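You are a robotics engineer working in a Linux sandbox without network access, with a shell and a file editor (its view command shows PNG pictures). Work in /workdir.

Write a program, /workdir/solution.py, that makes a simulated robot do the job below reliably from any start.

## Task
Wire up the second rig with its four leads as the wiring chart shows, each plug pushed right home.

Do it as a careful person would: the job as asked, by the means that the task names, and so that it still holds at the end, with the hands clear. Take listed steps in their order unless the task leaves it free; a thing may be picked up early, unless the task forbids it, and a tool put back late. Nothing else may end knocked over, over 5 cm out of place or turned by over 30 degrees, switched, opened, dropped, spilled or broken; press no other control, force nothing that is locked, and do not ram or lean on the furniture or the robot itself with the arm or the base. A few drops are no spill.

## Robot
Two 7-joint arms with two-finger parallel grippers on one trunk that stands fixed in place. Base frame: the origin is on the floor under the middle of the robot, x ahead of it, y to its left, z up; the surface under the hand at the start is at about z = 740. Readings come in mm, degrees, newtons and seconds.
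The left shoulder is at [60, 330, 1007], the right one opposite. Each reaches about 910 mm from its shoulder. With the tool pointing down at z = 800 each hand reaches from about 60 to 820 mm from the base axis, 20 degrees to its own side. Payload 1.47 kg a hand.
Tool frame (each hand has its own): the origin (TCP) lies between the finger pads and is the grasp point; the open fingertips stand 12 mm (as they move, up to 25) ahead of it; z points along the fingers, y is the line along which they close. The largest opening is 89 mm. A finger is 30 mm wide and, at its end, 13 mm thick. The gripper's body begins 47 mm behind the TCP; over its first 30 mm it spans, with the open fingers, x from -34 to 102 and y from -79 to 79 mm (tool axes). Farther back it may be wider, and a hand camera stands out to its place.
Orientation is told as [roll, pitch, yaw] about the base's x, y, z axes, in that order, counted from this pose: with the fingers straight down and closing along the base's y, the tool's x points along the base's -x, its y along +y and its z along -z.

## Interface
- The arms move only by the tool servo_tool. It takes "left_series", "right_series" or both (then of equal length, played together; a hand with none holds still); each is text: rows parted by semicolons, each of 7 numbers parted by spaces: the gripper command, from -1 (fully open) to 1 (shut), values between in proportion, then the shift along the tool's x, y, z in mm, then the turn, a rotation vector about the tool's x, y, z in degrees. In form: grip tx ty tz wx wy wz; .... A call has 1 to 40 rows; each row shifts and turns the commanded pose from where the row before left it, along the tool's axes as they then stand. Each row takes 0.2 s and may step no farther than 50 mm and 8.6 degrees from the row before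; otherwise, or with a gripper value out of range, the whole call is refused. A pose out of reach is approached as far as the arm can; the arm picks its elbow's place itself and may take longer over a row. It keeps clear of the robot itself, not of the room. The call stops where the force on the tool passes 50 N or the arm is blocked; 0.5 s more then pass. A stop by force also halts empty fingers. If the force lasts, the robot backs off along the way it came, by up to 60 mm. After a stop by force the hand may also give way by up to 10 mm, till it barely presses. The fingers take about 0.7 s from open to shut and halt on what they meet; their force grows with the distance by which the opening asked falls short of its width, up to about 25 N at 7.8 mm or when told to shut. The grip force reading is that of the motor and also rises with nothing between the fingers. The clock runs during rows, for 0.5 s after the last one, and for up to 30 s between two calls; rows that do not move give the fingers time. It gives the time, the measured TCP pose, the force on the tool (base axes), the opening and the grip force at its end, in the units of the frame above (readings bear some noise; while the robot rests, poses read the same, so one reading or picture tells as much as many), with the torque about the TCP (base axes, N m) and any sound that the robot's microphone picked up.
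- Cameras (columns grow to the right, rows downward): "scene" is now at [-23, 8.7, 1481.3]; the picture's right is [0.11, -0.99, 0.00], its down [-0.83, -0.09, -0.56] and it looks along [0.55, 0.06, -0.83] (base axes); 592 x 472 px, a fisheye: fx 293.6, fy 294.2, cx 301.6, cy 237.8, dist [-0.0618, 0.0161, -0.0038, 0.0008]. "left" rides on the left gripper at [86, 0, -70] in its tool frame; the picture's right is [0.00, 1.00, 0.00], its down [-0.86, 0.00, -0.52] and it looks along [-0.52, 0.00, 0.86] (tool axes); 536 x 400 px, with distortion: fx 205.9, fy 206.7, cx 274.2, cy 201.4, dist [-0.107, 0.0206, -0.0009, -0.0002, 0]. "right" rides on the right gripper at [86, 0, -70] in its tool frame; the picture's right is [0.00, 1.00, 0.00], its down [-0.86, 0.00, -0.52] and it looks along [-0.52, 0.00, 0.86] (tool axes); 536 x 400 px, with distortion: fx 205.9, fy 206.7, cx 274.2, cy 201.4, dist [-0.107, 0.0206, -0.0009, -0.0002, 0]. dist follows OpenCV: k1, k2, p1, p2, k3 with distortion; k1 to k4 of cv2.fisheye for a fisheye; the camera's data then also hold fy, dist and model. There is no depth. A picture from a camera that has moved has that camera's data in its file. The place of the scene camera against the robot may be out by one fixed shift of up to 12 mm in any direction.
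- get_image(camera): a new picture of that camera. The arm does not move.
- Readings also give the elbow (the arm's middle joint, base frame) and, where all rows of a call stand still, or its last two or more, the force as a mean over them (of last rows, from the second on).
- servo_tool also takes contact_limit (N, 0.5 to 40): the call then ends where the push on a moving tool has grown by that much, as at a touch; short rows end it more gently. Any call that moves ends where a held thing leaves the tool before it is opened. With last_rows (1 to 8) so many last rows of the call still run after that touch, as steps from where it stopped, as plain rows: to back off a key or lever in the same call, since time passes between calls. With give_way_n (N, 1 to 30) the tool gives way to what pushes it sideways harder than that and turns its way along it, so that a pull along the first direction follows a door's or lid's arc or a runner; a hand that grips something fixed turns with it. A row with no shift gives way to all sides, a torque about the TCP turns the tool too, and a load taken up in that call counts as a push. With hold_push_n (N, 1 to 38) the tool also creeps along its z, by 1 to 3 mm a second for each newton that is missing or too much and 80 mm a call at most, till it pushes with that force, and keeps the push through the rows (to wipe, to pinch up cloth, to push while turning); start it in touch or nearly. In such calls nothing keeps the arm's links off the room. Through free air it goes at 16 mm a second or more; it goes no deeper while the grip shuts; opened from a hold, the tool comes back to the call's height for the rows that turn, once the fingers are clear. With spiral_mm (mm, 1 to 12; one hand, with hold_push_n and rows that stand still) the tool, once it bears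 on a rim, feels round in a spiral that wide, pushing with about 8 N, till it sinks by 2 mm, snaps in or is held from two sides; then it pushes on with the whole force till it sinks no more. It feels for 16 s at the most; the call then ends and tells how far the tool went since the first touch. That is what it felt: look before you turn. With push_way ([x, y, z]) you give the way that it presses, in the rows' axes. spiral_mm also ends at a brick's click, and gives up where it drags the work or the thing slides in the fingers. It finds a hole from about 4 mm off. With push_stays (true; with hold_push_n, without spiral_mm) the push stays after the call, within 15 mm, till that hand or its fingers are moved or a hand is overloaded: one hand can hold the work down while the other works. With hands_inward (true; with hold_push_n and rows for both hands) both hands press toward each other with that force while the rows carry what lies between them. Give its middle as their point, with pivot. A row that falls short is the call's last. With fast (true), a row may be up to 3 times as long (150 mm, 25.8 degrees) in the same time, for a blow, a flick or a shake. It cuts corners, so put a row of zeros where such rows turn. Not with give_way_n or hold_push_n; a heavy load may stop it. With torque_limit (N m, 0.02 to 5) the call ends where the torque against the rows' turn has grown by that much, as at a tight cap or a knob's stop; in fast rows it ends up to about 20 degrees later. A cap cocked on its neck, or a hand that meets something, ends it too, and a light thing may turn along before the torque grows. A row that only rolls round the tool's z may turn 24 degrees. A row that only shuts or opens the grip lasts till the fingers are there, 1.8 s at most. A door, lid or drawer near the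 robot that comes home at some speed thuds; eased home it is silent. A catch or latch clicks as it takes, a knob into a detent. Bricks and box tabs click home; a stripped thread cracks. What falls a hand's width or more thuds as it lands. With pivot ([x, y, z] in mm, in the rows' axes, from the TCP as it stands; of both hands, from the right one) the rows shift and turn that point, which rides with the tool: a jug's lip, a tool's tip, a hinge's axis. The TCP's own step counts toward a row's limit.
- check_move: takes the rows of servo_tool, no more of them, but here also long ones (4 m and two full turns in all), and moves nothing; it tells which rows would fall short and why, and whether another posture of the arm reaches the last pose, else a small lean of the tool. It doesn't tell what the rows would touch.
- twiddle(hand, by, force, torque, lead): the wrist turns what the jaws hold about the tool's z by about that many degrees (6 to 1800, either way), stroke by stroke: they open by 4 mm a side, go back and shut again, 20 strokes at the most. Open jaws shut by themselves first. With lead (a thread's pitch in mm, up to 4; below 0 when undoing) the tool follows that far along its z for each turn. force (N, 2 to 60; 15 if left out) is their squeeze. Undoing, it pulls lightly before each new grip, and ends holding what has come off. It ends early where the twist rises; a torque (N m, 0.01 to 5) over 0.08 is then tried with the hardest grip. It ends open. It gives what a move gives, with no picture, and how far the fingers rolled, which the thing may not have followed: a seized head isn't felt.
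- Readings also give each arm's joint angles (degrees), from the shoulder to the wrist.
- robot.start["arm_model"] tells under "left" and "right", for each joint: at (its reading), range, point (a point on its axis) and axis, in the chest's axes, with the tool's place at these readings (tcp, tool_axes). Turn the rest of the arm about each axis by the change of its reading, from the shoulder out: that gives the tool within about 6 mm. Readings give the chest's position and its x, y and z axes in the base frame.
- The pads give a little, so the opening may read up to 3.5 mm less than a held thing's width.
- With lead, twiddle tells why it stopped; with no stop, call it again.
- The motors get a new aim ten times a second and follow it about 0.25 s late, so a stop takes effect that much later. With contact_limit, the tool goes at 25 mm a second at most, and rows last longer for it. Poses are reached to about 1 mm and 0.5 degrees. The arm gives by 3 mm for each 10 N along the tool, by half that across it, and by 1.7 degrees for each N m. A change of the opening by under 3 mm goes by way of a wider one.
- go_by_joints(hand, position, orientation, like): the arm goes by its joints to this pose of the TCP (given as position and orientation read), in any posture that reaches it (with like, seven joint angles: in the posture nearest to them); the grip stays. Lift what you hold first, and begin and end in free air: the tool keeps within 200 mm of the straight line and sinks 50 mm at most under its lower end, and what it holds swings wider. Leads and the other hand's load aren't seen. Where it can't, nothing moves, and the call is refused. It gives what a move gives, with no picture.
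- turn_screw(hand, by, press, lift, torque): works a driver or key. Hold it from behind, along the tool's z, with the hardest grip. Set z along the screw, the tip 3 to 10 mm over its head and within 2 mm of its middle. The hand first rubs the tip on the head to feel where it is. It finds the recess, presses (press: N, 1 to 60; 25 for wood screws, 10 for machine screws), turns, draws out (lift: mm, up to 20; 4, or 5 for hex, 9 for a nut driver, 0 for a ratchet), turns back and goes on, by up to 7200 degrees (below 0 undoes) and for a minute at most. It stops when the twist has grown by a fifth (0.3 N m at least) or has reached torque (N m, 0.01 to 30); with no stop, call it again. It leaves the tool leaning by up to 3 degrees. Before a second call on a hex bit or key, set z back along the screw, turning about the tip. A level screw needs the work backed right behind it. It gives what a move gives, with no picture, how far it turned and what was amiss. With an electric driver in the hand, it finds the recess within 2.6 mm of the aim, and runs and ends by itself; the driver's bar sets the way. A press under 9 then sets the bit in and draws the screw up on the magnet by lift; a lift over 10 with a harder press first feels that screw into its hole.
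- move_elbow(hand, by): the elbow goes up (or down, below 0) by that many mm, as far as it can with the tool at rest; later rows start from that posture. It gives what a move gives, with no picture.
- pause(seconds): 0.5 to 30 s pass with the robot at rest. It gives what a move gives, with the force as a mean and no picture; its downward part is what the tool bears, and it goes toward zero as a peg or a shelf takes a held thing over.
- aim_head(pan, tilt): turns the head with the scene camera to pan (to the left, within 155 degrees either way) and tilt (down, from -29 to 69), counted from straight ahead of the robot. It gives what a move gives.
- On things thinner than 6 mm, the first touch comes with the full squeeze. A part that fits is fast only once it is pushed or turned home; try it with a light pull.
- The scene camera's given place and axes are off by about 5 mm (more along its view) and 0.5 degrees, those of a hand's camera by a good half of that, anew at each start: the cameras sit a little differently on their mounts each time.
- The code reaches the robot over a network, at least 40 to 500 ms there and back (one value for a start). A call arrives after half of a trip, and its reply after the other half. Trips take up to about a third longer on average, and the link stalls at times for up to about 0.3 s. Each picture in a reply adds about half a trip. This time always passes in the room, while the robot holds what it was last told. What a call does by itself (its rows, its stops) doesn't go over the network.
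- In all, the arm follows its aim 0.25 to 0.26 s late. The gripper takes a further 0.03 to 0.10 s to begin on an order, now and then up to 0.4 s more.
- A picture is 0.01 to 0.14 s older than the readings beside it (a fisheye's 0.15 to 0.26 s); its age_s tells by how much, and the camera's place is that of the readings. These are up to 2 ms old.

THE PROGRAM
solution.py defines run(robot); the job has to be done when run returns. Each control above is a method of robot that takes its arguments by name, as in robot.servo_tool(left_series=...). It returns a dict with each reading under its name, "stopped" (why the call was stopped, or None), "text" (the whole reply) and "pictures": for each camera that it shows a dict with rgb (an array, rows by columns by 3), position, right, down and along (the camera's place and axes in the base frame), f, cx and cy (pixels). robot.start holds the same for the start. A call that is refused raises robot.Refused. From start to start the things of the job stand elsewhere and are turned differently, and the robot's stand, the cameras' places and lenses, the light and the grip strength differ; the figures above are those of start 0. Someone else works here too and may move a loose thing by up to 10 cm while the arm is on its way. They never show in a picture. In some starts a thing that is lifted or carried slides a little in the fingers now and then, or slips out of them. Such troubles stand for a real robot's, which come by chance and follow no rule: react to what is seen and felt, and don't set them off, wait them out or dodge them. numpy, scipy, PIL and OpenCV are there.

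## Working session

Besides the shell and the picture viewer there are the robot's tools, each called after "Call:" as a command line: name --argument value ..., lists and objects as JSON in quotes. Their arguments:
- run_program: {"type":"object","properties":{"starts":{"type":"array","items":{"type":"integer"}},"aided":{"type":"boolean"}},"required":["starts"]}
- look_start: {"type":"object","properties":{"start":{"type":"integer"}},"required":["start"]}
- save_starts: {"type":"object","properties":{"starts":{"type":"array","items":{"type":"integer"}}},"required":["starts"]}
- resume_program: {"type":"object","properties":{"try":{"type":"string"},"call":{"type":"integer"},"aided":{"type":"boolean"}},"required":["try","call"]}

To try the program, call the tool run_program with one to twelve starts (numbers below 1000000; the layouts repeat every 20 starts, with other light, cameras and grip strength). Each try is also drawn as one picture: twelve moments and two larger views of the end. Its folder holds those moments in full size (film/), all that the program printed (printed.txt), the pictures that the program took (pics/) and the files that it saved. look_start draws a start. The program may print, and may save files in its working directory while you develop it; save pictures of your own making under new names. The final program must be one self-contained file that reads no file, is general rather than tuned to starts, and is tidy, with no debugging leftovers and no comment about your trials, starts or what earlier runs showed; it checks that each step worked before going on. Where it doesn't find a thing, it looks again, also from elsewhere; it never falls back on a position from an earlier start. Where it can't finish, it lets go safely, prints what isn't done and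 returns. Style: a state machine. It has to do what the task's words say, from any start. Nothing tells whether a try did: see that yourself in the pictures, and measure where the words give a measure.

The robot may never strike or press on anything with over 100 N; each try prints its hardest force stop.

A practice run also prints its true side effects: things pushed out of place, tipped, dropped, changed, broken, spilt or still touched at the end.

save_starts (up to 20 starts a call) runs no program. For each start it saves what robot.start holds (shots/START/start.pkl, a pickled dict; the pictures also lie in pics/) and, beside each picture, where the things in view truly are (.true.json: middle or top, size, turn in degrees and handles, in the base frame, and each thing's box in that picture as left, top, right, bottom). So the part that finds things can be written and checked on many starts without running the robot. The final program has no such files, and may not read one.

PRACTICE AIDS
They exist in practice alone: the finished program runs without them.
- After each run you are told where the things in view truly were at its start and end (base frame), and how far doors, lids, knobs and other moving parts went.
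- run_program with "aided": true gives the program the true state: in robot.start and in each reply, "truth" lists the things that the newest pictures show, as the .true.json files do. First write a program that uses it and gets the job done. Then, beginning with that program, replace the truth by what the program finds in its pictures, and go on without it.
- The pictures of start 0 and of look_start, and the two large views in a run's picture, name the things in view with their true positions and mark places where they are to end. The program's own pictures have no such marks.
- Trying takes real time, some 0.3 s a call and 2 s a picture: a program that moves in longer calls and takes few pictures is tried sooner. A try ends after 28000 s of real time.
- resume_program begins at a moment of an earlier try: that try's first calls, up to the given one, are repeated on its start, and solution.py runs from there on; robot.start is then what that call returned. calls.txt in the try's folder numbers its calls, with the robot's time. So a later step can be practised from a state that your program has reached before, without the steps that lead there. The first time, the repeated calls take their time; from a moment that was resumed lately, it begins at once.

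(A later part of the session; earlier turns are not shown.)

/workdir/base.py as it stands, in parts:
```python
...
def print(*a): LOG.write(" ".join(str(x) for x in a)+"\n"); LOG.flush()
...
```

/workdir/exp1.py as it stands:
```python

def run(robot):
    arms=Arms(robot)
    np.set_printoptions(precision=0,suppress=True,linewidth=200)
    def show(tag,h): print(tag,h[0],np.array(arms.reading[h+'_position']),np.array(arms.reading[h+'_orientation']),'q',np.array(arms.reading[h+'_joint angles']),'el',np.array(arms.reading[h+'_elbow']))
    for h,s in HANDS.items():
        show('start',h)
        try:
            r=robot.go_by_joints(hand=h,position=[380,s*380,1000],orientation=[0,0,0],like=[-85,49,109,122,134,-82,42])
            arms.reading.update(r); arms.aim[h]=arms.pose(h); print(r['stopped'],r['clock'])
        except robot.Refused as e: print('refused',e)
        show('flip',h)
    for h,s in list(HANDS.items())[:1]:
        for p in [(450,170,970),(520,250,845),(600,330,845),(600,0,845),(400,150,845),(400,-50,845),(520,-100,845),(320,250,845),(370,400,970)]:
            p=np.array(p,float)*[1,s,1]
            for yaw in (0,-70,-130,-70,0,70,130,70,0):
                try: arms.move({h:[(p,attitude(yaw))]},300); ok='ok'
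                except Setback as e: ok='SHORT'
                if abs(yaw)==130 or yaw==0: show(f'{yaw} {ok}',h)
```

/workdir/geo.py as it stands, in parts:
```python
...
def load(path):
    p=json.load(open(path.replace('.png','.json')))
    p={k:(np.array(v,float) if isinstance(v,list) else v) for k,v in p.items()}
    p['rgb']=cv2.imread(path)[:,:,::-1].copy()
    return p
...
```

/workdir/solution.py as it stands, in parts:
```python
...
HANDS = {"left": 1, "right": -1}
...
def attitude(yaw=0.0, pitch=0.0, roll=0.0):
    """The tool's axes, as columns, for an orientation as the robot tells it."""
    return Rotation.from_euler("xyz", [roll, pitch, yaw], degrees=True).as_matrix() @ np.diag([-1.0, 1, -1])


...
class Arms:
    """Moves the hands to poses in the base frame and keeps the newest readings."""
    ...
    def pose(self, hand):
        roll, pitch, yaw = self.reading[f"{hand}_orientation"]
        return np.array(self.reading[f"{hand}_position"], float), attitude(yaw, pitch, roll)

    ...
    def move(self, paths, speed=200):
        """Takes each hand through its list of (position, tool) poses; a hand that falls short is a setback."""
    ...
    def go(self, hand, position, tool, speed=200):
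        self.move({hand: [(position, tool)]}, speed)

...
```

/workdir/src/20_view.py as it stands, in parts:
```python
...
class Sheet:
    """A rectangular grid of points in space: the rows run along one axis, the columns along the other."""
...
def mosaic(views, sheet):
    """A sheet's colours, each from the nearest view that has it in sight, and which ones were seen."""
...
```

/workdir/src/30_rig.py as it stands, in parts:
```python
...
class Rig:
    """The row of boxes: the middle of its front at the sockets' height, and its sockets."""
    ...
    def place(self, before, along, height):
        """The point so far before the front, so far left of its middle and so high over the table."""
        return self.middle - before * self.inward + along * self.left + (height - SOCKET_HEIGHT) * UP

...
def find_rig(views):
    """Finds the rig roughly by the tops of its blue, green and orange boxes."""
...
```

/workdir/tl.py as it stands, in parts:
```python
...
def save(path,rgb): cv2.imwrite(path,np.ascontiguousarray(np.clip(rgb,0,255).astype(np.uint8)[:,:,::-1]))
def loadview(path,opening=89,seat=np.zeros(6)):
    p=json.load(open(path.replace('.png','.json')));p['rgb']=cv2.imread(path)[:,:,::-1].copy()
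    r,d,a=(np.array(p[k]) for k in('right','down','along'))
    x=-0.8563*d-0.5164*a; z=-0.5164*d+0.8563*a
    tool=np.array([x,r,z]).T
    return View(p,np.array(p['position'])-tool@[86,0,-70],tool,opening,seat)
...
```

Call:
run_program --starts '[0]'

```text
start 0: the program crashed; ended at 13 s after 3 calls; force stops 0; side effects: none; picture: runs/012_start0/film.png
truly, at the start (base frame, mm): red lead middle [373.0, 129.0, 743.0]; red plug middle [485.0, 136.0, 746.0], turned -102.0 degrees; red plug middle [473.0, 77.0, 746.0], turned -102.0 degrees; blue lead middle [382.0, 228.0, 742.0]; blue plug middle [494.0, 239.0, 745.0], turned -100.0 degrees; blue plug middle [483.0, 180.0, 745.0], turned -100.0 degrees; yellow lead middle [428.0, -238.0, 743.0]; yellow plug middle [505.0, -155.0, 746.0], turned -58.0 degrees; yellow plug middle [537.0, -206.0, 746.0], turned -58.0 degrees; white lead middle [350.0, -3.0, 742.0]; white plug middle [461.0, 11.0, 745.0], turned -98.0 degrees; white plug middle [452.0, -48.0, 745.0], turned -98.0 degrees; servo carton middle [365.0, 480.0, 750.0], turned -93.0 degrees; camera carton middle [445.0, 480.0, 748.0], turned -90.0 degrees; bearing carton middle [525.0, 480.0, 748.0], turned -86.0 degrees
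truly, at the end (base frame, mm): red lead middle [373.0, 129.0, 743.0]; red plug middle [485.0, 136.0, 746.0], turned -102.0 degrees; red plug middle [473.0, 77.0, 746.0], turned -102.0 degrees; blue lead middle [382.0, 228.0, 742.0]; blue plug middle [494.0, 239.0, 745.0], turned -100.0 degrees; blue plug middle [483.0, 180.0, 745.0], turned -100.0 degrees; yellow lead middle [428.0, -238.0, 743.0]; yellow plug middle [505.0, -155.0, 746.0], turned -58.0 degrees; yellow plug middle [537.0, -206.0, 746.0], turned -58.0 degrees; white lead middle [350.0, -3.0, 742.0]; white plug middle [461.0, 11.0, 745.0], turned -98.0 degrees; white plug middle [452.0, -48.0, 745.0], turned -98.0 degrees; servo carton middle [365.0, 480.0, 750.0], turned -93.0 degrees; thick disc middle [402.0, -482.0, 746.0], turned -30.0 degrees; camera carton middle [445.0, 480.0, 748.0], turned -90.0 degrees; thick disc middle [492.0, -482.0, 746.0], turned -70.0 degrees
truly, parts that move: brown mailer right inner wall turns from 90 (shut) to 0 (open) degrees: -0 at the start, -0 to -0 on the way, -0 at the end
start l [ 408.  219. 1074.] [0. 0. 0.] q [  37.  -23.  -15.  121.   -6.   81. -156.] el [  13.  385. 1297.]
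None 6.6
flip l [ 380.  381. 1000.] [0. 0. 0.] q [-81.  45. 109. 116. 138. -84.  40.] el [ 141.  518. 1225.]
start r [ 374. -116. 1083.] [0. 0. 0.] q [  61.  -21.  -22.  117.   -8.   82. -138.] el [  47. -389. 1297.]
None 12.6
flip r [ 380. -380. 1000.] [ 0.  0. -0.] q [-81.  45. 109. 116. 138. -84.  41.] el [ 139. -516. 1226.]
Traceback (most recent call last):
  File "solution.py", line 1164, in run
    try: arms.move({h:[(p,attitude(yaw))]},300); ok='ok'
         ~~~~~~~~~^^^^^^^^^^^^^^^^^^^^^^^^^^^^^
  File "solution.py", line 714, in move
    stopped = self.play({hand: self.rows_to(hand, poses, speed) + [STILL] for hand, poses in paths.items()})
  File "solution.py", line 688, in play
    reply = self.listen(self.robot.servo_tool(**series, **options))
                        ~~~~~~~~~~~~~~~~~~~~~^^^^^^^^^^^^^^^^^^^^^
Refused: row 2 steps farther than a row can; nothing moved
```

```bash
cd /workdir && cat runs/012_start0/printed.txt | cut -c1-170
```

```text
start l [ 408.  219. 1074.] [0. 0. 0.] q [  37.  -23.  -15.  121.   -6.   81. -156.] el [  13.  385. 1297.]
None 6.6
flip l [ 380.  381. 1000.] [0. 0. 0.] q [-81.  45. 109. 116. 138. -84.  40.] el [ 141.  518. 1225.]
start r [ 374. -116. 1083.] [0. 0. 0.] q [  61.  -21.  -22.  117.   -8.   82. -138.] el [  47. -389. 1297.]
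None 12.6
flip r [ 380. -380. 1000.] [ 0.  0. -0.] q [-81.  45. 109. 116. 138. -84.  41.] el [ 139. -516. 1226.]
Traceback (most recent call last):
  File "solution.py", line 1164, in run
    try: arms.move({h:[(p,attitude(yaw))]},300); ok='ok'
         ~~~~~~~~~^^^^^^^^^^^^^^^^^^^^^^^^^^^^^
  File "solution.py", line 714, in move
    stopped = self.play({hand: self.rows_to(hand, poses, speed) + [STILL] for hand, poses in paths.items()})
  File "solution.py", line 688, in play
    reply = self.listen(self.robot.servo_tool(**series, **options))
                        ~~~~~~~~~~~~~~~~~~~~~^^^^^^^^^^^^^^^^^^^^^
Refused: row 2 steps farther than a row can; nothing moved
```

```bash
cd /workdir && sed -i 's/\]},300); ok/]},200); ok/' exp1.py && cat src/[1-8]*.py exp1.py > solution.py; python3 -c "
import numpy as np
m=0
for T in np.arange(0.01,30,0.01):
    count=int(T/0.2*1.3)+1
    w=np.minimum(np.minimum(np.arange(count), np.arange(count)[::-1]) + 0.7, max(count / 5, 0.7))
    m=max(m,w.max()/w.sum()*T)
print(m,m*200,m*35)"
```

```text
0.19179790026246724 38.35958005249345 6.712926509186353
```

Call:
run_program --starts '[0]'

```text
start 0: the program ran to its end; ended at 256 s after 83 calls; force stops 0; side effects: none; picture: runs/013_start0/film.png
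truly, at the start (base frame, mm): red lead middle [373.0, 129.0, 743.0]; red plug middle [485.0, 136.0, 746.0], turned -102.0 degrees; red plug middle [473.0, 77.0, 746.0], turned -102.0 degrees; blue lead middle [382.0, 228.0, 742.0]; blue plug middle [494.0, 239.0, 745.0], turned -100.0 degrees; blue plug middle [483.0, 180.0, 745.0], turned -100.0 degrees; yellow lead middle [428.0, -238.0, 743.0]; yellow plug middle [505.0, -155.0, 746.0], turned -58.0 degrees; yellow plug middle [537.0, -206.0, 746.0], turned -58.0 degrees; white lead middle [350.0, -3.0, 742.0]; white plug middle [461.0, 11.0, 745.0], turned -98.0 degrees; white plug middle [452.0, -48.0, 745.0], turned -98.0 degrees; servo carton middle [365.0, 480.0, 750.0], turned -93.0 degrees; camera carton middle [445.0, 480.0, 748.0], turned -90.0 degrees; bearing carton middle [525.0, 480.0, 748.0], turned -86.0 degrees
truly, at the end (base frame, mm): red lead middle [373.0, 129.0, 743.0]; red plug middle [485.0, 136.0, 746.0], turned -102.0 degrees; red plug middle [473.0, 77.0, 746.0], turned -102.0 degrees; blue lead middle [382.0, 228.0, 742.0]; blue plug middle [494.0, 239.0, 745.0], turned -100.0 degrees; blue plug middle [483.0, 180.0, 745.0], turned -100.0 degrees; yellow lead middle [428.0, -238.0, 743.0]; yellow plug middle [505.0, -155.0, 746.0], turned -58.0 degrees; yellow plug middle [537.0, -206.0, 746.0], turned -58.0 degrees; white lead middle [350.0, -3.0, 742.0]; white plug middle [461.0, 11.0, 745.0], turned -98.0 degrees; white plug middle [452.0, -48.0, 745.0], turned -98.0 degrees; servo carton middle [365.0, 480.0, 750.0], turned -93.0 degrees; camera carton middle [445.0, 480.0, 748.0], turned -90.0 degrees; thick disc middle [402.0, -482.0, 746.0], turned -30.0 degrees; bearing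 carton middle [525.0, 480.0, 748.0], turned -86.0 degrees
truly, parts that move: brown mailer right inner wall turns from 90 (shut) to 0 (open) degrees: -0 at the start, -0 to -0 on the way, -0 at the end
 [ 302.  399. 1166.]
-130 ok l [400. 151. 845.] [   0.    0. -130.] q [-29.  63.  89. 119. 114. -77. -44.] el [ 314.  412. 1140.]
0 ok l [401. 150. 847.] [ 0. -0.  0.] q [-22.  38.  68. 114. 138. -58.  68.] el [ 258.  357. 1229.]
130 ok l [402. 149. 844.] [ -0.   0. 130.] q [ -0.  25.  36. 111. 161. -50. 176.] el [ 221.  302. 1256.]
0 ok l [400. 151. 846.] [-0.  0.  0.] q [-22.  37.  68. 114. 138. -57.  67.] el [ 258.  357. 1226.]
0 ok l [399. -51. 844.] [-0.  0.  0.] q [ 20.  57.  58.  75. 132. -73.  78.] el [ 292.  202. 1143.]
-130 ok l [399. -50. 844.] [  -0.    0. -130.] q [ 14.  68.  76.  77. 115. -82. -43.] el [ 316.  211. 1106.]
0 ok l [399. -50. 845.] [ 0. -0.  0.] q [ 22.  55.  52.  75. 137. -71.  76.] el [ 284.  196. 1152.]
130 SHORT l [401. -50. 846.] [ -0.  -0. 124.] q [ 44.  46.   8.  71. 173. -64. 176.] el [ 232.  153. 1172.]
0 ok l [399. -49. 843.] [-0.  0.  0.] q [ 25.  52.  45.  75. 144. -68.  72.] el [ 274.  188. 1161.]
0 SHORT l [459. -75. 844.] [-0.  0. -0.] q [ 38.  74.  45.  26. 137. -87.  56.] el [ 265.  119. 1054.]
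-130 SHORT l [465. -75. 848.] [ -1.  -1. -14.] q [ 32.  79.  81.  32. 103. -93.  50.] el [ 278.  131. 1051.]
0 SHORT l [468. -74. 848.] [ -1.  -1. -15.] q [ 34.  80.  81.  28. 102. -94.  47.] el [ 273.  127. 1049.]
130 SHORT l [470. -76. 848.] [-1. -1. -2.] q [ 33.  81.  86.  30.  98. -94.  61.] el [ 278.  128. 1050.]
0 SHORT l [471. -76. 849.] [-2. -2. -0.] q [ 33.  81.  86.  29.  98. -94.  61.] el [ 274.  126. 1049.]
0 ok l [319. 251. 847.] [-0. -0.  0.] q [-59.  49. 101. 144. 124. -63.  81.] el [ 215.  488. 1207.]
-130 ok l [320. 251. 846.] [  -0.    0. -130.] q [-55.  65. 103. 146. 115. -76. -40.] el [ 249.  513. 1141.]
0 ok l [320. 251. 844.] [0. 0. 0.] q [-61.  30.  95. 140. 140. -51.  63.] el [ 177.  428. 1265.]
130 ok l [320. 251. 844.] [ -0.   0. 130.] q [-54.   7.  76. 137. 169. -42. 160.] el [ 127.  338. 1295.]
0 ok l [320. 250. 847.] [-0.  0. -0.] q [-60.  42.  99. 142. 130. -58.  74.] el [ 201.  468. 1233.]
0 ok l [370. 399. 969.] [0. 0. 0.] q [-85.  48. 108. 122. 134. -81.  41.] el [ 130.  534. 1212.]
-130 ok l [370. 400. 971.] [  -0.   -0. -130.] q [-85.  48. 108. 122. 134. -82. -90.] el [ 128.  537. 1211.]
0 ok l [370. 400. 971.] [ 0. -0. -0.] q [-96.  19.  98. 118. 159. -67.  11.] el [ 101.  423. 1284.]
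130 ok l [370. 400. 970.] [  0.   0. 130.] q [-96.  17.  97. 117. 162. -66. 138.] el [ 105.  413. 1292.]
0 ok l [371. 400. 970.] [-0. -0. -0.] q [-86.  47. 108. 121. 135. -80.  39.] el [ 127.  530. 1222.]
```

```bash
cd /workdir && cat runs/013_start0/printed.txt | cut -c1-170 | tail -n +7
```

```text
0 ok l [449. 171. 968.] [ 0. -0.  0.] q [-27.  44.  82.  95. 136. -81.  61.] el [ 267.  378. 1212.]
-130 ok l [451. 170. 972.] [  -0.    0. -130.] q [-28.  46.  85.  94. 134. -83. -68.] el [ 277.  385. 1204.]
0 ok l [450. 171. 970.] [ 0.  0. -0.] q [-15.  28.  53.  92. 157. -73.  42.] el [ 231.  331. 1250.]
130 ok l [450. 170. 970.] [  0.   0. 130.] q [  4.  21.  24.  91. 171. -70. 160.] el [ 209.  296. 1260.]
0 ok l [451. 169. 970.] [0. 0. 0.] q [-14.  28.  53.  91. 157. -73.  43.] el [ 232.  332. 1252.]
0 ok l [521. 252. 846.] [ 0. -0. -0.] q [-18.  43.  45.  89. 147. -62.  35.] el [ 285.  367. 1196.]
-130 ok l [519. 250. 845.] [   0.   -0. -130.] q [-31.  58.  72.  93. 123. -73. -78.] el [ 303.  420. 1151.]
0 ok l [520. 250. 845.] [ 0. -0. -0.] q [-18.  43.  44.  89. 147. -62.  35.] el [ 288.  362. 1199.]
130 ok l [520. 250. 846.] [  0.  -0. 130.] q [ -2.  37.  19.  88. 166. -58. 151.] el [ 276.  320. 1211.]
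0 ok l [519. 250. 845.] [-0.  0.  0.] q [-24.  47.  56.  91. 138. -65.  42.] el [ 293.  387. 1184.]
0 ok l [600. 330. 846.] [-0.  0.  0.] q [-21.  62.  54.  59. 133. -78.  24.] el [ 330.  389. 1116.]
-130 ok l [600. 329. 845.] [   0.    0. -130.] q [-26.  70.  73.  62. 115. -85. -98.] el [ 336.  410. 1089.]
0 ok l [600. 330. 845.] [-0.  0.  0.] q [-21.  62.  52.  59. 134. -77.  24.] el [ 332.  388. 1113.]
130 ok l [599. 330. 844.] [  0.  -0. 130.] q [-11.  56.  27.  57. 156. -72. 143.] el [ 329.  363. 1134.]
0 ok l [600. 329. 844.] [-0.  0. -0.] q [-21.  62.  54.  59. 133. -77.  24.] el [ 332.  388. 1115.]
0 SHORT l [596. 134. 846.] [-0. -1. -0.] q [ 14.  78.  61.  21. 122. -91.  31.] el [ 332.  218. 1044.]
-130 SHORT l [594. 126. 847.] [-0. -1. -9.] q [ 11.  79.  75.  26. 108. -93.  28.] el [ 337.  222. 1049.]
0 SHORT l [593. 118. 848.] [ -0.  -1. -11.] q [  8.  79.  80.  33. 104. -93.  30.] el [ 340.  237. 1053.]
130 SHORT l [589. 100. 847.] [-1. -2.  8.] q [ 13.  80.  82.  27. 101. -94.  48.] el [ 330.  214. 1050.]
0 SHORT l [587.  93. 847.] [-1. -2. 10.] q [ 14.  81.  85.  26.  98. -94.  50.] el [ 329.  209. 1048.]
0 ok l [402. 150. 846.] [0. 0. 0.] q [-28.  56.  85. 117. 119. -72.  83.] el [ 302.  399. 1166.]
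-130 ok l [400. 151. 845.] [   0.    0. -130.] q [-29.  63.  89. 119. 114. -77. -44.] el [ 314.  412. 1140.]
0 ok l [401. 150. 847.] [ 0. -0.  0.] q [-22.  38.  68. 114. 138. -58.  68.] el [ 258.  357. 1229.]
130 ok l [402. 149. 844.] [ -0.   0. 130.] q [ -0.  25.  36. 111. 161. -50. 176.] el [ 221.  302. 1256.]
0 ok l [400. 151. 846.] [-0.  0.  0.] q [-22.  37.  68. 114. 138. -57.  67.] el [ 258.  357. 1226.]
0 ok l [399. -51. 844.] [-0.  0.  0.] q [ 20.  57.  58.  75. 132. -73.  78.] el [ 292.  202. 1143.]
-130 ok l [399. -50. 844.] [  -0.    0. -130.] q [ 14.  68.  76.  77. 115. -82. -43.] el [ 316.  211. 1106.]
0 ok l [399. -50. 845.] [ 0. -0.  0.] q [ 22.  55.  52.  75. 137. -71.  76.] el [ 284.  196. 1152.]
130 SHORT l [401. -50. 846.] [ -0.  -0. 124.] q [ 44.  46.   8.  71. 173. -64. 176.] el [ 232.  153. 1172.]
0 ok l [399. -49. 843.] [-0.  0.  0.] q [ 25.  52.  45.  75. 144. -68.  72.] el [ 274.  188. 1161.]
0 SHORT l [459. -75. 844.] [-0.  0. -0.] q [ 38.  74.  45.  26. 137. -87.  56.] el [ 265.  119. 1054.]
-130 SHORT l [465. -75. 848.] [ -1.  -1. -14.] q [ 32.  79.  81.  32. 103. -93.  50.] el [ 278.  131. 1051.]
0 SHORT l [468. -74. 848.] [ -1.  -1. -15.] q [ 34.  80.  81.  28. 102. -94.  47.] el [ 273.  127. 1049.]
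130 SHORT l [470. -76. 848.] [-1. -1. -2.] q [ 33.  81.  86.  30.  98. -94.  61.] el [ 278.  128. 1050.]
0 SHORT l [471. -76. 849.] [-2. -2. -0.] q [ 33.  81.  86.  29.  98. -94.  61.] el [ 274.  126. 1049.]
0 ok l [319. 251. 847.] [-0. -0.  0.] q [-59.  49. 101. 144. 124. -63.  81.] el [ 215.  488. 1207.]
-130 ok l [320. 251. 846.] [  -0.    0. -130.] q [-55.  65. 103. 146. 115. -76. -40.] el [ 249.  513. 1141.]
0 ok l [320. 251. 844.] [0. 0. 0.] q [-61.  30.  95. 140. 140. -51.  63.] el [ 177.  428. 1265.]
130 ok l [320. 251. 844.] [ -0.   0. 130.] q [-54.   7.  76. 137. 169. -42. 160.] el [ 127.  338. 1295.]
0 ok l [320. 250. 847.] [-0.  0. -0.] q [-60.  42.  99. 142. 130. -58.  74.] el [ 201.  468. 1233.]
0 ok l [370. 399. 969.] [0. 0. 0.] q [-85.  48. 108. 122. 134. -81.  41.] el [ 130.  534. 1212.]
-130 ok l [370. 400. 971.] [  -0.   -0. -130.] q [-85.  48. 108. 122. 134. -82. -90.] el [ 128.  537. 1211.]
0 ok l [370. 400. 971.] [ 0. -0. -0.] q [-96.  19.  98. 118. 159. -67.  11.] el [ 101.  423. 1284.]
130 ok l [370. 400. 970.] [  0.   0. 130.] q [-96.  17.  97. 117. 162. -66. 138.] el [ 105.  413. 1292.]
0 ok l [371. 400. 970.] [-0. -0. -0.] q [-86.  47. 108. 121. 135. -80.  39.] el [ 127.  530. 1222.]
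```

```bash
cd /workdir && cat > exp1.py <<'E'

def run(robot):
    arms=Arms(robot)
    np.set_printoptions(precision=0,suppress=True,linewidth=200)
    def show(tag,h): return f"{tag} q{np.array(arms.reading[h+'_joint angles'])}".replace('.','').replace('  ',' ').replace('  ',' ')
    rest=np.array([400,400,970.])
    for (h,s),like in zip(HANDS.items(),([50,-40,-50,135,-30,74,-160],[-130,40,130,135,-30,74,-160])):
        r=robot.go_by_joints(hand=h,position=list(rest*[1,s,1]),orientation=[0,0,0],like=like)
        arms.reading.update(r); arms.aim[h]=arms.pose(h); print(show('reset',h),r['clock'])
    for h,s in list(HANDS.items()):
        print(h)
        for p in [(450,170,970),(520,250,845),(610,330,845),(610,-30,845),(400,150,845),(400,-80,845),(520,-130,845),(320,250,845),(400,400,970)]:
            p=np.array(p,float)*[1,s,1]; out=[]
            for yaw in (0,-50,0,90,180,90,0):
                try: arms.move({h:[(p,attitude(s*yaw))]},200); ok=''
                except Setback as e: ok=f"SHORT{arms.reading[h+'_orientation'][2]:.0f}"
                if yaw!=90: out.append(show(f'{yaw}{ok}',h))
            print(p,' | '.join(out[1:]))
        arms.go(h,rest*[1,s,1],attitude(0))
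E
cat src/[1-8]*.py exp1.py > solution.py
```

```text
(no output)
```

Call:
run_program --starts '[0]'

```text
start 0: the program ran to its end; ended at 463 s after 130 calls; force stops 0; side effects: none; picture: runs/014_start0/film.png
truly, at the start (base frame, mm): red lead middle [373.0, 129.0, 743.0]; red plug middle [485.0, 136.0, 746.0], turned -102.0 degrees; red plug middle [473.0, 77.0, 746.0], turned -102.0 degrees; blue lead middle [382.0, 228.0, 742.0]; blue plug middle [494.0, 239.0, 745.0], turned -100.0 degrees; blue plug middle [483.0, 180.0, 745.0], turned -100.0 degrees; yellow lead middle [428.0, -238.0, 743.0]; yellow plug middle [505.0, -155.0, 746.0], turned -58.0 degrees; yellow plug middle [537.0, -206.0, 746.0], turned -58.0 degrees; white lead middle [350.0, -3.0, 742.0]; white plug middle [461.0, 11.0, 745.0], turned -98.0 degrees; white plug middle [452.0, -48.0, 745.0], turned -98.0 degrees; servo carton middle [365.0, 480.0, 750.0], turned -93.0 degrees; camera carton middle [445.0, 480.0, 748.0], turned -90.0 degrees; bearing carton middle [525.0, 480.0, 748.0], turned -86.0 degrees
truly, at the end (base frame, mm): red lead middle [373.0, 129.0, 743.0]; red plug middle [485.0, 136.0, 746.0], turned -102.0 degrees; red plug middle [473.0, 77.0, 746.0], turned -102.0 degrees; blue lead middle [382.0, 228.0, 742.0]; blue plug middle [494.0, 239.0, 745.0], turned -100.0 degrees; blue plug middle [483.0, 180.0, 745.0], turned -100.0 degrees; yellow lead middle [428.0, -238.0, 743.0]; yellow plug middle [505.0, -155.0, 746.0], turned -58.0 degrees; yellow plug middle [537.0, -206.0, 746.0], turned -58.0 degrees; white lead middle [350.0, -3.0, 742.0]; white plug middle [461.0, 11.0, 745.0], turned -98.0 degrees; white plug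 middle [452.0, -48.0, 745.0], turned -98.0 degrees; servo carton middle [365.0, 480.0, 750.0], turned -93.0 degrees; thick disc middle [402.0, -482.0, 746.0], turned -30.0 degrees; camera carton middle [445.0, 480.0, 748.0], turned -90.0 degrees; thick disc middle [492.0, -482.0, 746.0], turned -70.0 degrees
truly, parts that move: brown mailer right inner wall turns from 90 (shut) to 0 (open) degrees: -0 at the start, -0 to -0 on the way, -0 at the end
 | 0 q[ 122 -90 -78 101 -87 102 -137] | 180 q[121 -87 -80 101 -85 99 43] | 0 q[ 122 -90 -78 101 -87 102 -137]
[610. -30. 845.] -50 q[ 175 -86 -82 68 -88 99 -167] | 0 q[ 174 -85 -83 69 -88 99 -117] | 180 q[174 -83 -85 68 -86 97 63] | 0 q[ 174 -85 -83 68 -88 98 -116]
[400. 150. 845.] -50 q[ 125 -95 -74 137 -82 104 -148] | 0 q[124 -92 -75 137 -81 102 -98] | 180 q[121 -79 -78 137 -74 90 79] | 0 q[125 -93 -75 137 -81 102 -98]
[400. -80. 845.] -50 q[ 168 -87 -80 106 -84 99 -136] | 0 q[168 -85 -81 105 -83 97 -86] | 180 q[167 -78 -86 106 -78 90 94] | 0 q[168 -86 -81 106 -83 98 -86]
[ 520. -130.  845.] -50SHORT-5 q[ 175 -77 -90 88 -77 89 -101] | 0SHORT-5 q[ 175 -78 -89 88 -78 91 -101] | 180SHORT13 q[175 -74 -93 87 -74 87 -86] | 0SHORT18 q[175 -77 -91 86 -77 89 -81]
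[320. 250. 845.] -50 q[ 94 -95 -70 158 -74 102 -157] | 0 q[ 93 -89 -70 158 -72 97 -108] | 180 q[ 81 -63 -66 160 -59 72 62] | 0 q[ 93 -89 -70 158 -71 97 -108]
[400. 400. 970.] -50 q[ 104 -107 -45 131 -72 135 -176] | 0 q[ 96 -98 -50 131 -68 125 -129] | 180 q[ 76 -72 -59 134 -55 98 38] | 0 q[ 96 -99 -50 132 -68 125 -128]
right
[ 450. -170.  970.] -50 q[ -72 41 109 123 -40 76 -176] | 0 q[ -76 34 111 124 -33 72 -131] | 180 q[-107 14 132 126 -11 64 31] | 0 q[ -76 34 110 124 -33 72 -131]
[ 520. -250.  845.] -50 q[ -65 65 91 121 -68 78 -175] | 0 q[ -65 58 89 122 -63 73 -128] | 180 q[-58 26 71 126 -33 50 34] | 0 q[ -65 59 89 122 -63 73 -128]
[ 610. -330.  845.] -50SHORT38 q[ -58 91 103 101 -89 103 -176] | 0 q[ -58 91 103 101 -88 103 -137] | 180 q[-59 89 102 101 -87 101 42] | 0 q[ -58 91 103 101 -88 102 -137]
[610.  30. 845.] -50 q[ -5 86 99 68 -89 100 -167] | 0 q[ -5 86 98 68 -89 99 -117] | 180 q[ -5 86 98 68 -89 99 64] | 0 q[ -5 86 98 68 -89 99 -117]
[ 400. -150.  845.] -50 q[ -54 97 106 137 -83 106 -147] | 0 q[-55 94 106 137 -81 104 -98] | 180 q[-59 82 102 138 -76 92 80] | 0 q[-55 94 106 137 -81 103 -98]
[400.  80. 845.] -50 q[ -12 88 101 106 -85 99 -135] | 0 q[-12 86 100 106 -84 98 -85] | 180 q[-13 80 96 106 -79 93 94] | 0 q[-12 87 100 106 -84 98 -86]
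[520. 130. 845.] -50 q[ 4 85 97 71 -88 98 -154] | 0 q[ 5 84 96 71 -87 98 -104] | 180 q[ 4 84 95 71 -86 97 76] | 0 q[ 4 85 98 72 -88 98 -104]
[ 320. -250.  845.] -50 q[ -83 99 110 157 -75 106 -156] | 0 q[ -86 94 110 158 -73 101 -107] | 180 q[-96 69 112 160 -63 78 65] | 0 q[ -86 94 110 158 -73 102 -107]
[ 400. -400.  970.] -50 q[ -77 106 134 131 -72 134 -176] | 0 q[ -85 98 129 131 -68 124 -129] | 180 q[-105 70 122 135 -54 96 37] | 0 q[ -85 98 129 132 -68 124 -129]
```

```bash
cd /workdir && cat runs/014_start0/printed.txt | cut -c1-230
```

```text
reset q[ 49 -40 -50 138 -31 73 -164] 1.6
reset q[-125 45 126 138 -36 76 -160] 6.2
left
[450. 170. 970.] -50 q[ 108 -41 -70 124 -40 77 -175] | 0 q[ 102 -32 -69 125 -32 71 -132] | 180 q[ 70 -13 -44 126 -10 63 30] | 0 q[ 102 -31 -69 125 -31 70 -133]
[520. 250. 845.] -50 q[ 115 -65 -88 122 -68 79 -176] | 0 q[ 115 -60 -91 122 -64 74 -127] | 180 q[ 122 -28 -108 125 -35 51 35] | 0 q[ 115 -60 -91 122 -64 74 -127]
[610. 330. 845.] -50SHORT-39 q[ 121 -90 -78 102 -88 102 -176] | 0 q[ 122 -90 -78 101 -87 102 -137] | 180 q[121 -87 -80 101 -85 99 43] | 0 q[ 122 -90 -78 101 -87 102 -137]
[610. -30. 845.] -50 q[ 175 -86 -82 68 -88 99 -167] | 0 q[ 174 -85 -83 69 -88 99 -117] | 180 q[174 -83 -85 68 -86 97 63] | 0 q[ 174 -85 -83 68 -88 98 -116]
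[400. 150. 845.] -50 q[ 125 -95 -74 137 -82 104 -148] | 0 q[124 -92 -75 137 -81 102 -98] | 180 q[121 -79 -78 137 -74 90 79] | 0 q[125 -93 -75 137 -81 102 -98]
[400. -80. 845.] -50 q[ 168 -87 -80 106 -84 99 -136] | 0 q[168 -85 -81 105 -83 97 -86] | 180 q[167 -78 -86 106 -78 90 94] | 0 q[168 -86 -81 106 -83 98 -86]
[ 520. -130.  845.] -50SHORT-5 q[ 175 -77 -90 88 -77 89 -101] | 0SHORT-5 q[ 175 -78 -89 88 -78 91 -101] | 180SHORT13 q[175 -74 -93 87 -74 87 -86] | 0SHORT18 q[175 -77 -91 86 -77 89 -81]
[320. 250. 845.] -50 q[ 94 -95 -70 158 -74 102 -157] | 0 q[ 93 -89 -70 158 -72 97 -108] | 180 q[ 81 -63 -66 160 -59 72 62] | 0 q[ 93 -89 -70 158 -71 97 -108]
[400. 400. 970.] -50 q[ 104 -107 -45 131 -72 135 -176] | 0 q[ 96 -98 -50 131 -68 125 -129] | 180 q[ 76 -72 -59 134 -55 98 38] | 0 q[ 96 -99 -50 132 -68 125 -128]
right
[ 450. -170.  970.] -50 q[ -72 41 109 123 -40 76 -176] | 0 q[ -76 34 111 124 -33 72 -131] | 180 q[-107 14 132 126 -11 64 31] | 0 q[ -76 34 110 124 -33 72 -131]
[ 520. -250.  845.] -50 q[ -65 65 91 121 -68 78 -175] | 0 q[ -65 58 89 122 -63 73 -128] | 180 q[-58 26 71 126 -33 50 34] | 0 q[ -65 59 89 122 -63 73 -128]
[ 610. -330.  845.] -50SHORT38 q[ -58 91 103 101 -89 103 -176] | 0 q[ -58 91 103 101 -88 103 -137] | 180 q[-59 89 102 101 -87 101 42] | 0 q[ -58 91 103 101 -88 102 -137]
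[610.  30. 845.] -50 q[ -5 86 99 68 -89 100 -167] | 0 q[ -5 86 98 68 -89 99 -117] | 180 q[ -5 86 98 68 -89 99 64] | 0 q[ -5 86 98 68 -89 99 -117]
[ 400. -150.  845.] -50 q[ -54 97 106 137 -83 106 -147] | 0 q[-55 94 106 137 -81 104 -98] | 180 q[-59 82 102 138 -76 92 80] | 0 q[-55 94 106 137 -81 103 -98]
[400.  80. 845.] -50 q[ -12 88 101 106 -85 99 -135] | 0 q[-12 86 100 106 -84 98 -85] | 180 q[-13 80 96 106 -79 93 94] | 0 q[-12 87 100 106 -84 98 -86]
[520. 130. 845.] -50 q[ 4 85 97 71 -88 98 -154] | 0 q[ 5 84 96 71 -87 98 -104] | 180 q[ 4 84 95 71 -86 97 76] | 0 q[ 4 85 98 72 -88 98 -104]
[ 320. -250.  845.] -50 q[ -83 99 110 157 -75 106 -156] | 0 q[ -86 94 110 158 -73 101 -107] | 180 q[-96 69 112 160 -63 78 65] | 0 q[ -86 94 110 158 -73 102 -107]
[ 400. -400.  970.] -50 q[ -77 106 134 131 -72 134 -176] | 0 q[ -85 98 129 131 -68 124 -129] | 180 q[-105 70 122 135 -54 96 37] | 0 q[ -85 98 129 132 -68 124 -129]
```

```bash
cd /workdir && cat t5.py | head -20; ls shots/1 shots/1/pics; python3 - <<'E'
import json
d=json.load(open('/workdir/shots/1/pics/000_scene.true.json'))
print(type(d)); print(json.dumps(d)[:1500])
E
```

```text
from tl import *
np.set_printoptions(precision=2,suppress=True,linewidth=200)
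def truth(s):
    out={}
    for c in ('scene','left','right'):
        d=json.load(open(f'shots/{s%20}/pics/000_{c}.true.json'))
        for t in (d if isinstance(d,list) else d.get('things',d)):
            out[(t['name'],tuple(t.get('centre',())))]=t
    return list(out.values())
if __name__=='__main__':
  cal=pickle.load(open('cal008.pkl','rb'))
  for s in (0,11,14,16,24,25):
    data=pickle.load(open(f'runs/008_start{s}/data.pkl','rb'))
    m,yaw,seats=cal[s]; rig=Rig(m,yaw)
    V=[View(p,t,R,o,seats[h]) for h,p,t,R,o in data][14:]
    line=f'{s} '; done=set()
    for t in truth(s):
        if 'plug' in t['name'] and t['name'] not in done:
            done.add(t['name'])
            c=np.array(t['centre']); v=min(V,key=lambda v:np.linalg.norm(v.eye-c)); f,l=heading(t['yaw']+90)
shots/1:
pics
start.pkl

shots/1/pics:
000_left.json
000_left.png
000_left.true.json
000_right.json
000_right.png
000_right.true.json
000_scene.json
000_scene.png
000_scene.true.json
<class 'dict'>
{"time_s": 0.0, "things": [{"name": "red lead", "centre": [317.0, 158.0, 743.0], "corners": [[249.0, 144.0, 742.0], [399.0, 118.0, 746.0], [406.0, 178.0, 746.0], [254.0, 185.0, 742.0]], "top_z": 746.0, "box": [305, 319, 351, 369]}, {"name": "red plug", "centre": [427.0, 175.0, 746.0], "size": [12.0, 12.0, 46.0], "yaw": -96.0, "tilt": 90, "foot_top_z": [740.0, 752.0]}, {"name": "red plug", "centre": [421.0, 116.0, 746.0], "size": [12.0, 12.0, 46.0], "yaw": -96.0, "tilt": 90, "foot_top_z": [740.0, 752.0], "box": [351, 320, 360, 331]}, {"name": "blue lead", "centre": [423.0, 269.0, 742.0], "corners": [[355.0, 284.0, 742.0], [357.0, 246.0, 742.0], [510.0, 242.0, 745.0], [508.0, 302.0, 745.0]], "top_z": 745.0, "box": [293, 280, 331, 324]}, {"name": "blue plug", "centre": [530.0, 302.0, 745.0], "size": [17.0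, 10.0, 45.0], "yaw": -88.0, "tilt": 90, "foot_top_z": [740.0, 750.0], "box": [314, 270, 323, 280]}, {"name": "blue plug", "centre": [532.0, 242.0, 745.0], "size": [17.0, 10.0, 45.0], "yaw": -88.0, "tilt": 90, "foot_top_z": [740.0, 750.0]}, {"name": "yellow lead", "centre": [364.0, -61.0, 743.0], "corners": [[299.0, -56.0, 742.0], [431.0, -123.0, 746.0], [455.0, -68.0, 746.0], [315.0, -14.0, 742.0]], "top_z": 746.0, "box": [378, 339, 430, 387]}, {"name": "yellow plug", "centre": [477.0, -78.0, 746.0], "size": [12.0, 12.0, 50.0], "yaw": -114.0, "tilt": 90, "foot_top_z": [740.0, 752.0], "box": [414, 332, 424, 342]}, {"name": "yellow plug", "centre": [453.0, -133.0, 746.0], "size":
```

```bash
cd /workdir && cat > t12.py <<'E'
from tl import *
ims=[]
for s in range(20):
    S=pickle.load(open(f'shots/{s}/start.pkl','rb'))
    V=[loadview(f'shots/{s}/pics/000_{h}.png') for h in HANDS]
    T=json.load(open(f'shots/{s}/pics/000_scene.true.json'))['things']
    rig=find_rig(V)
    if rig is None: print(s,'no rig'); rig=Rig([571.7,27,766],0)
    sh=Sheet(rig.place(0,0,3),-rig.inward,(-20,350),-rig.left,(-350,350),2)
    col,seen=mosaic(V,sh); im=np.clip(col*(110/np.median(col[seen])),0,255).astype(np.uint8).copy()
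    cv2.putText(im,f'{s} x{rig.middle[0]:.0f} y{rig.middle[1]:.0f}',(2,180),0,0.5,(0,255,0),1)
    ims.append(im)
save('v/lay.png',np.vstack([np.hstack(ims[i:i+4]) for i in range(0,20,4)]))
E
python3 t12.py
```

```text
(no output)
```

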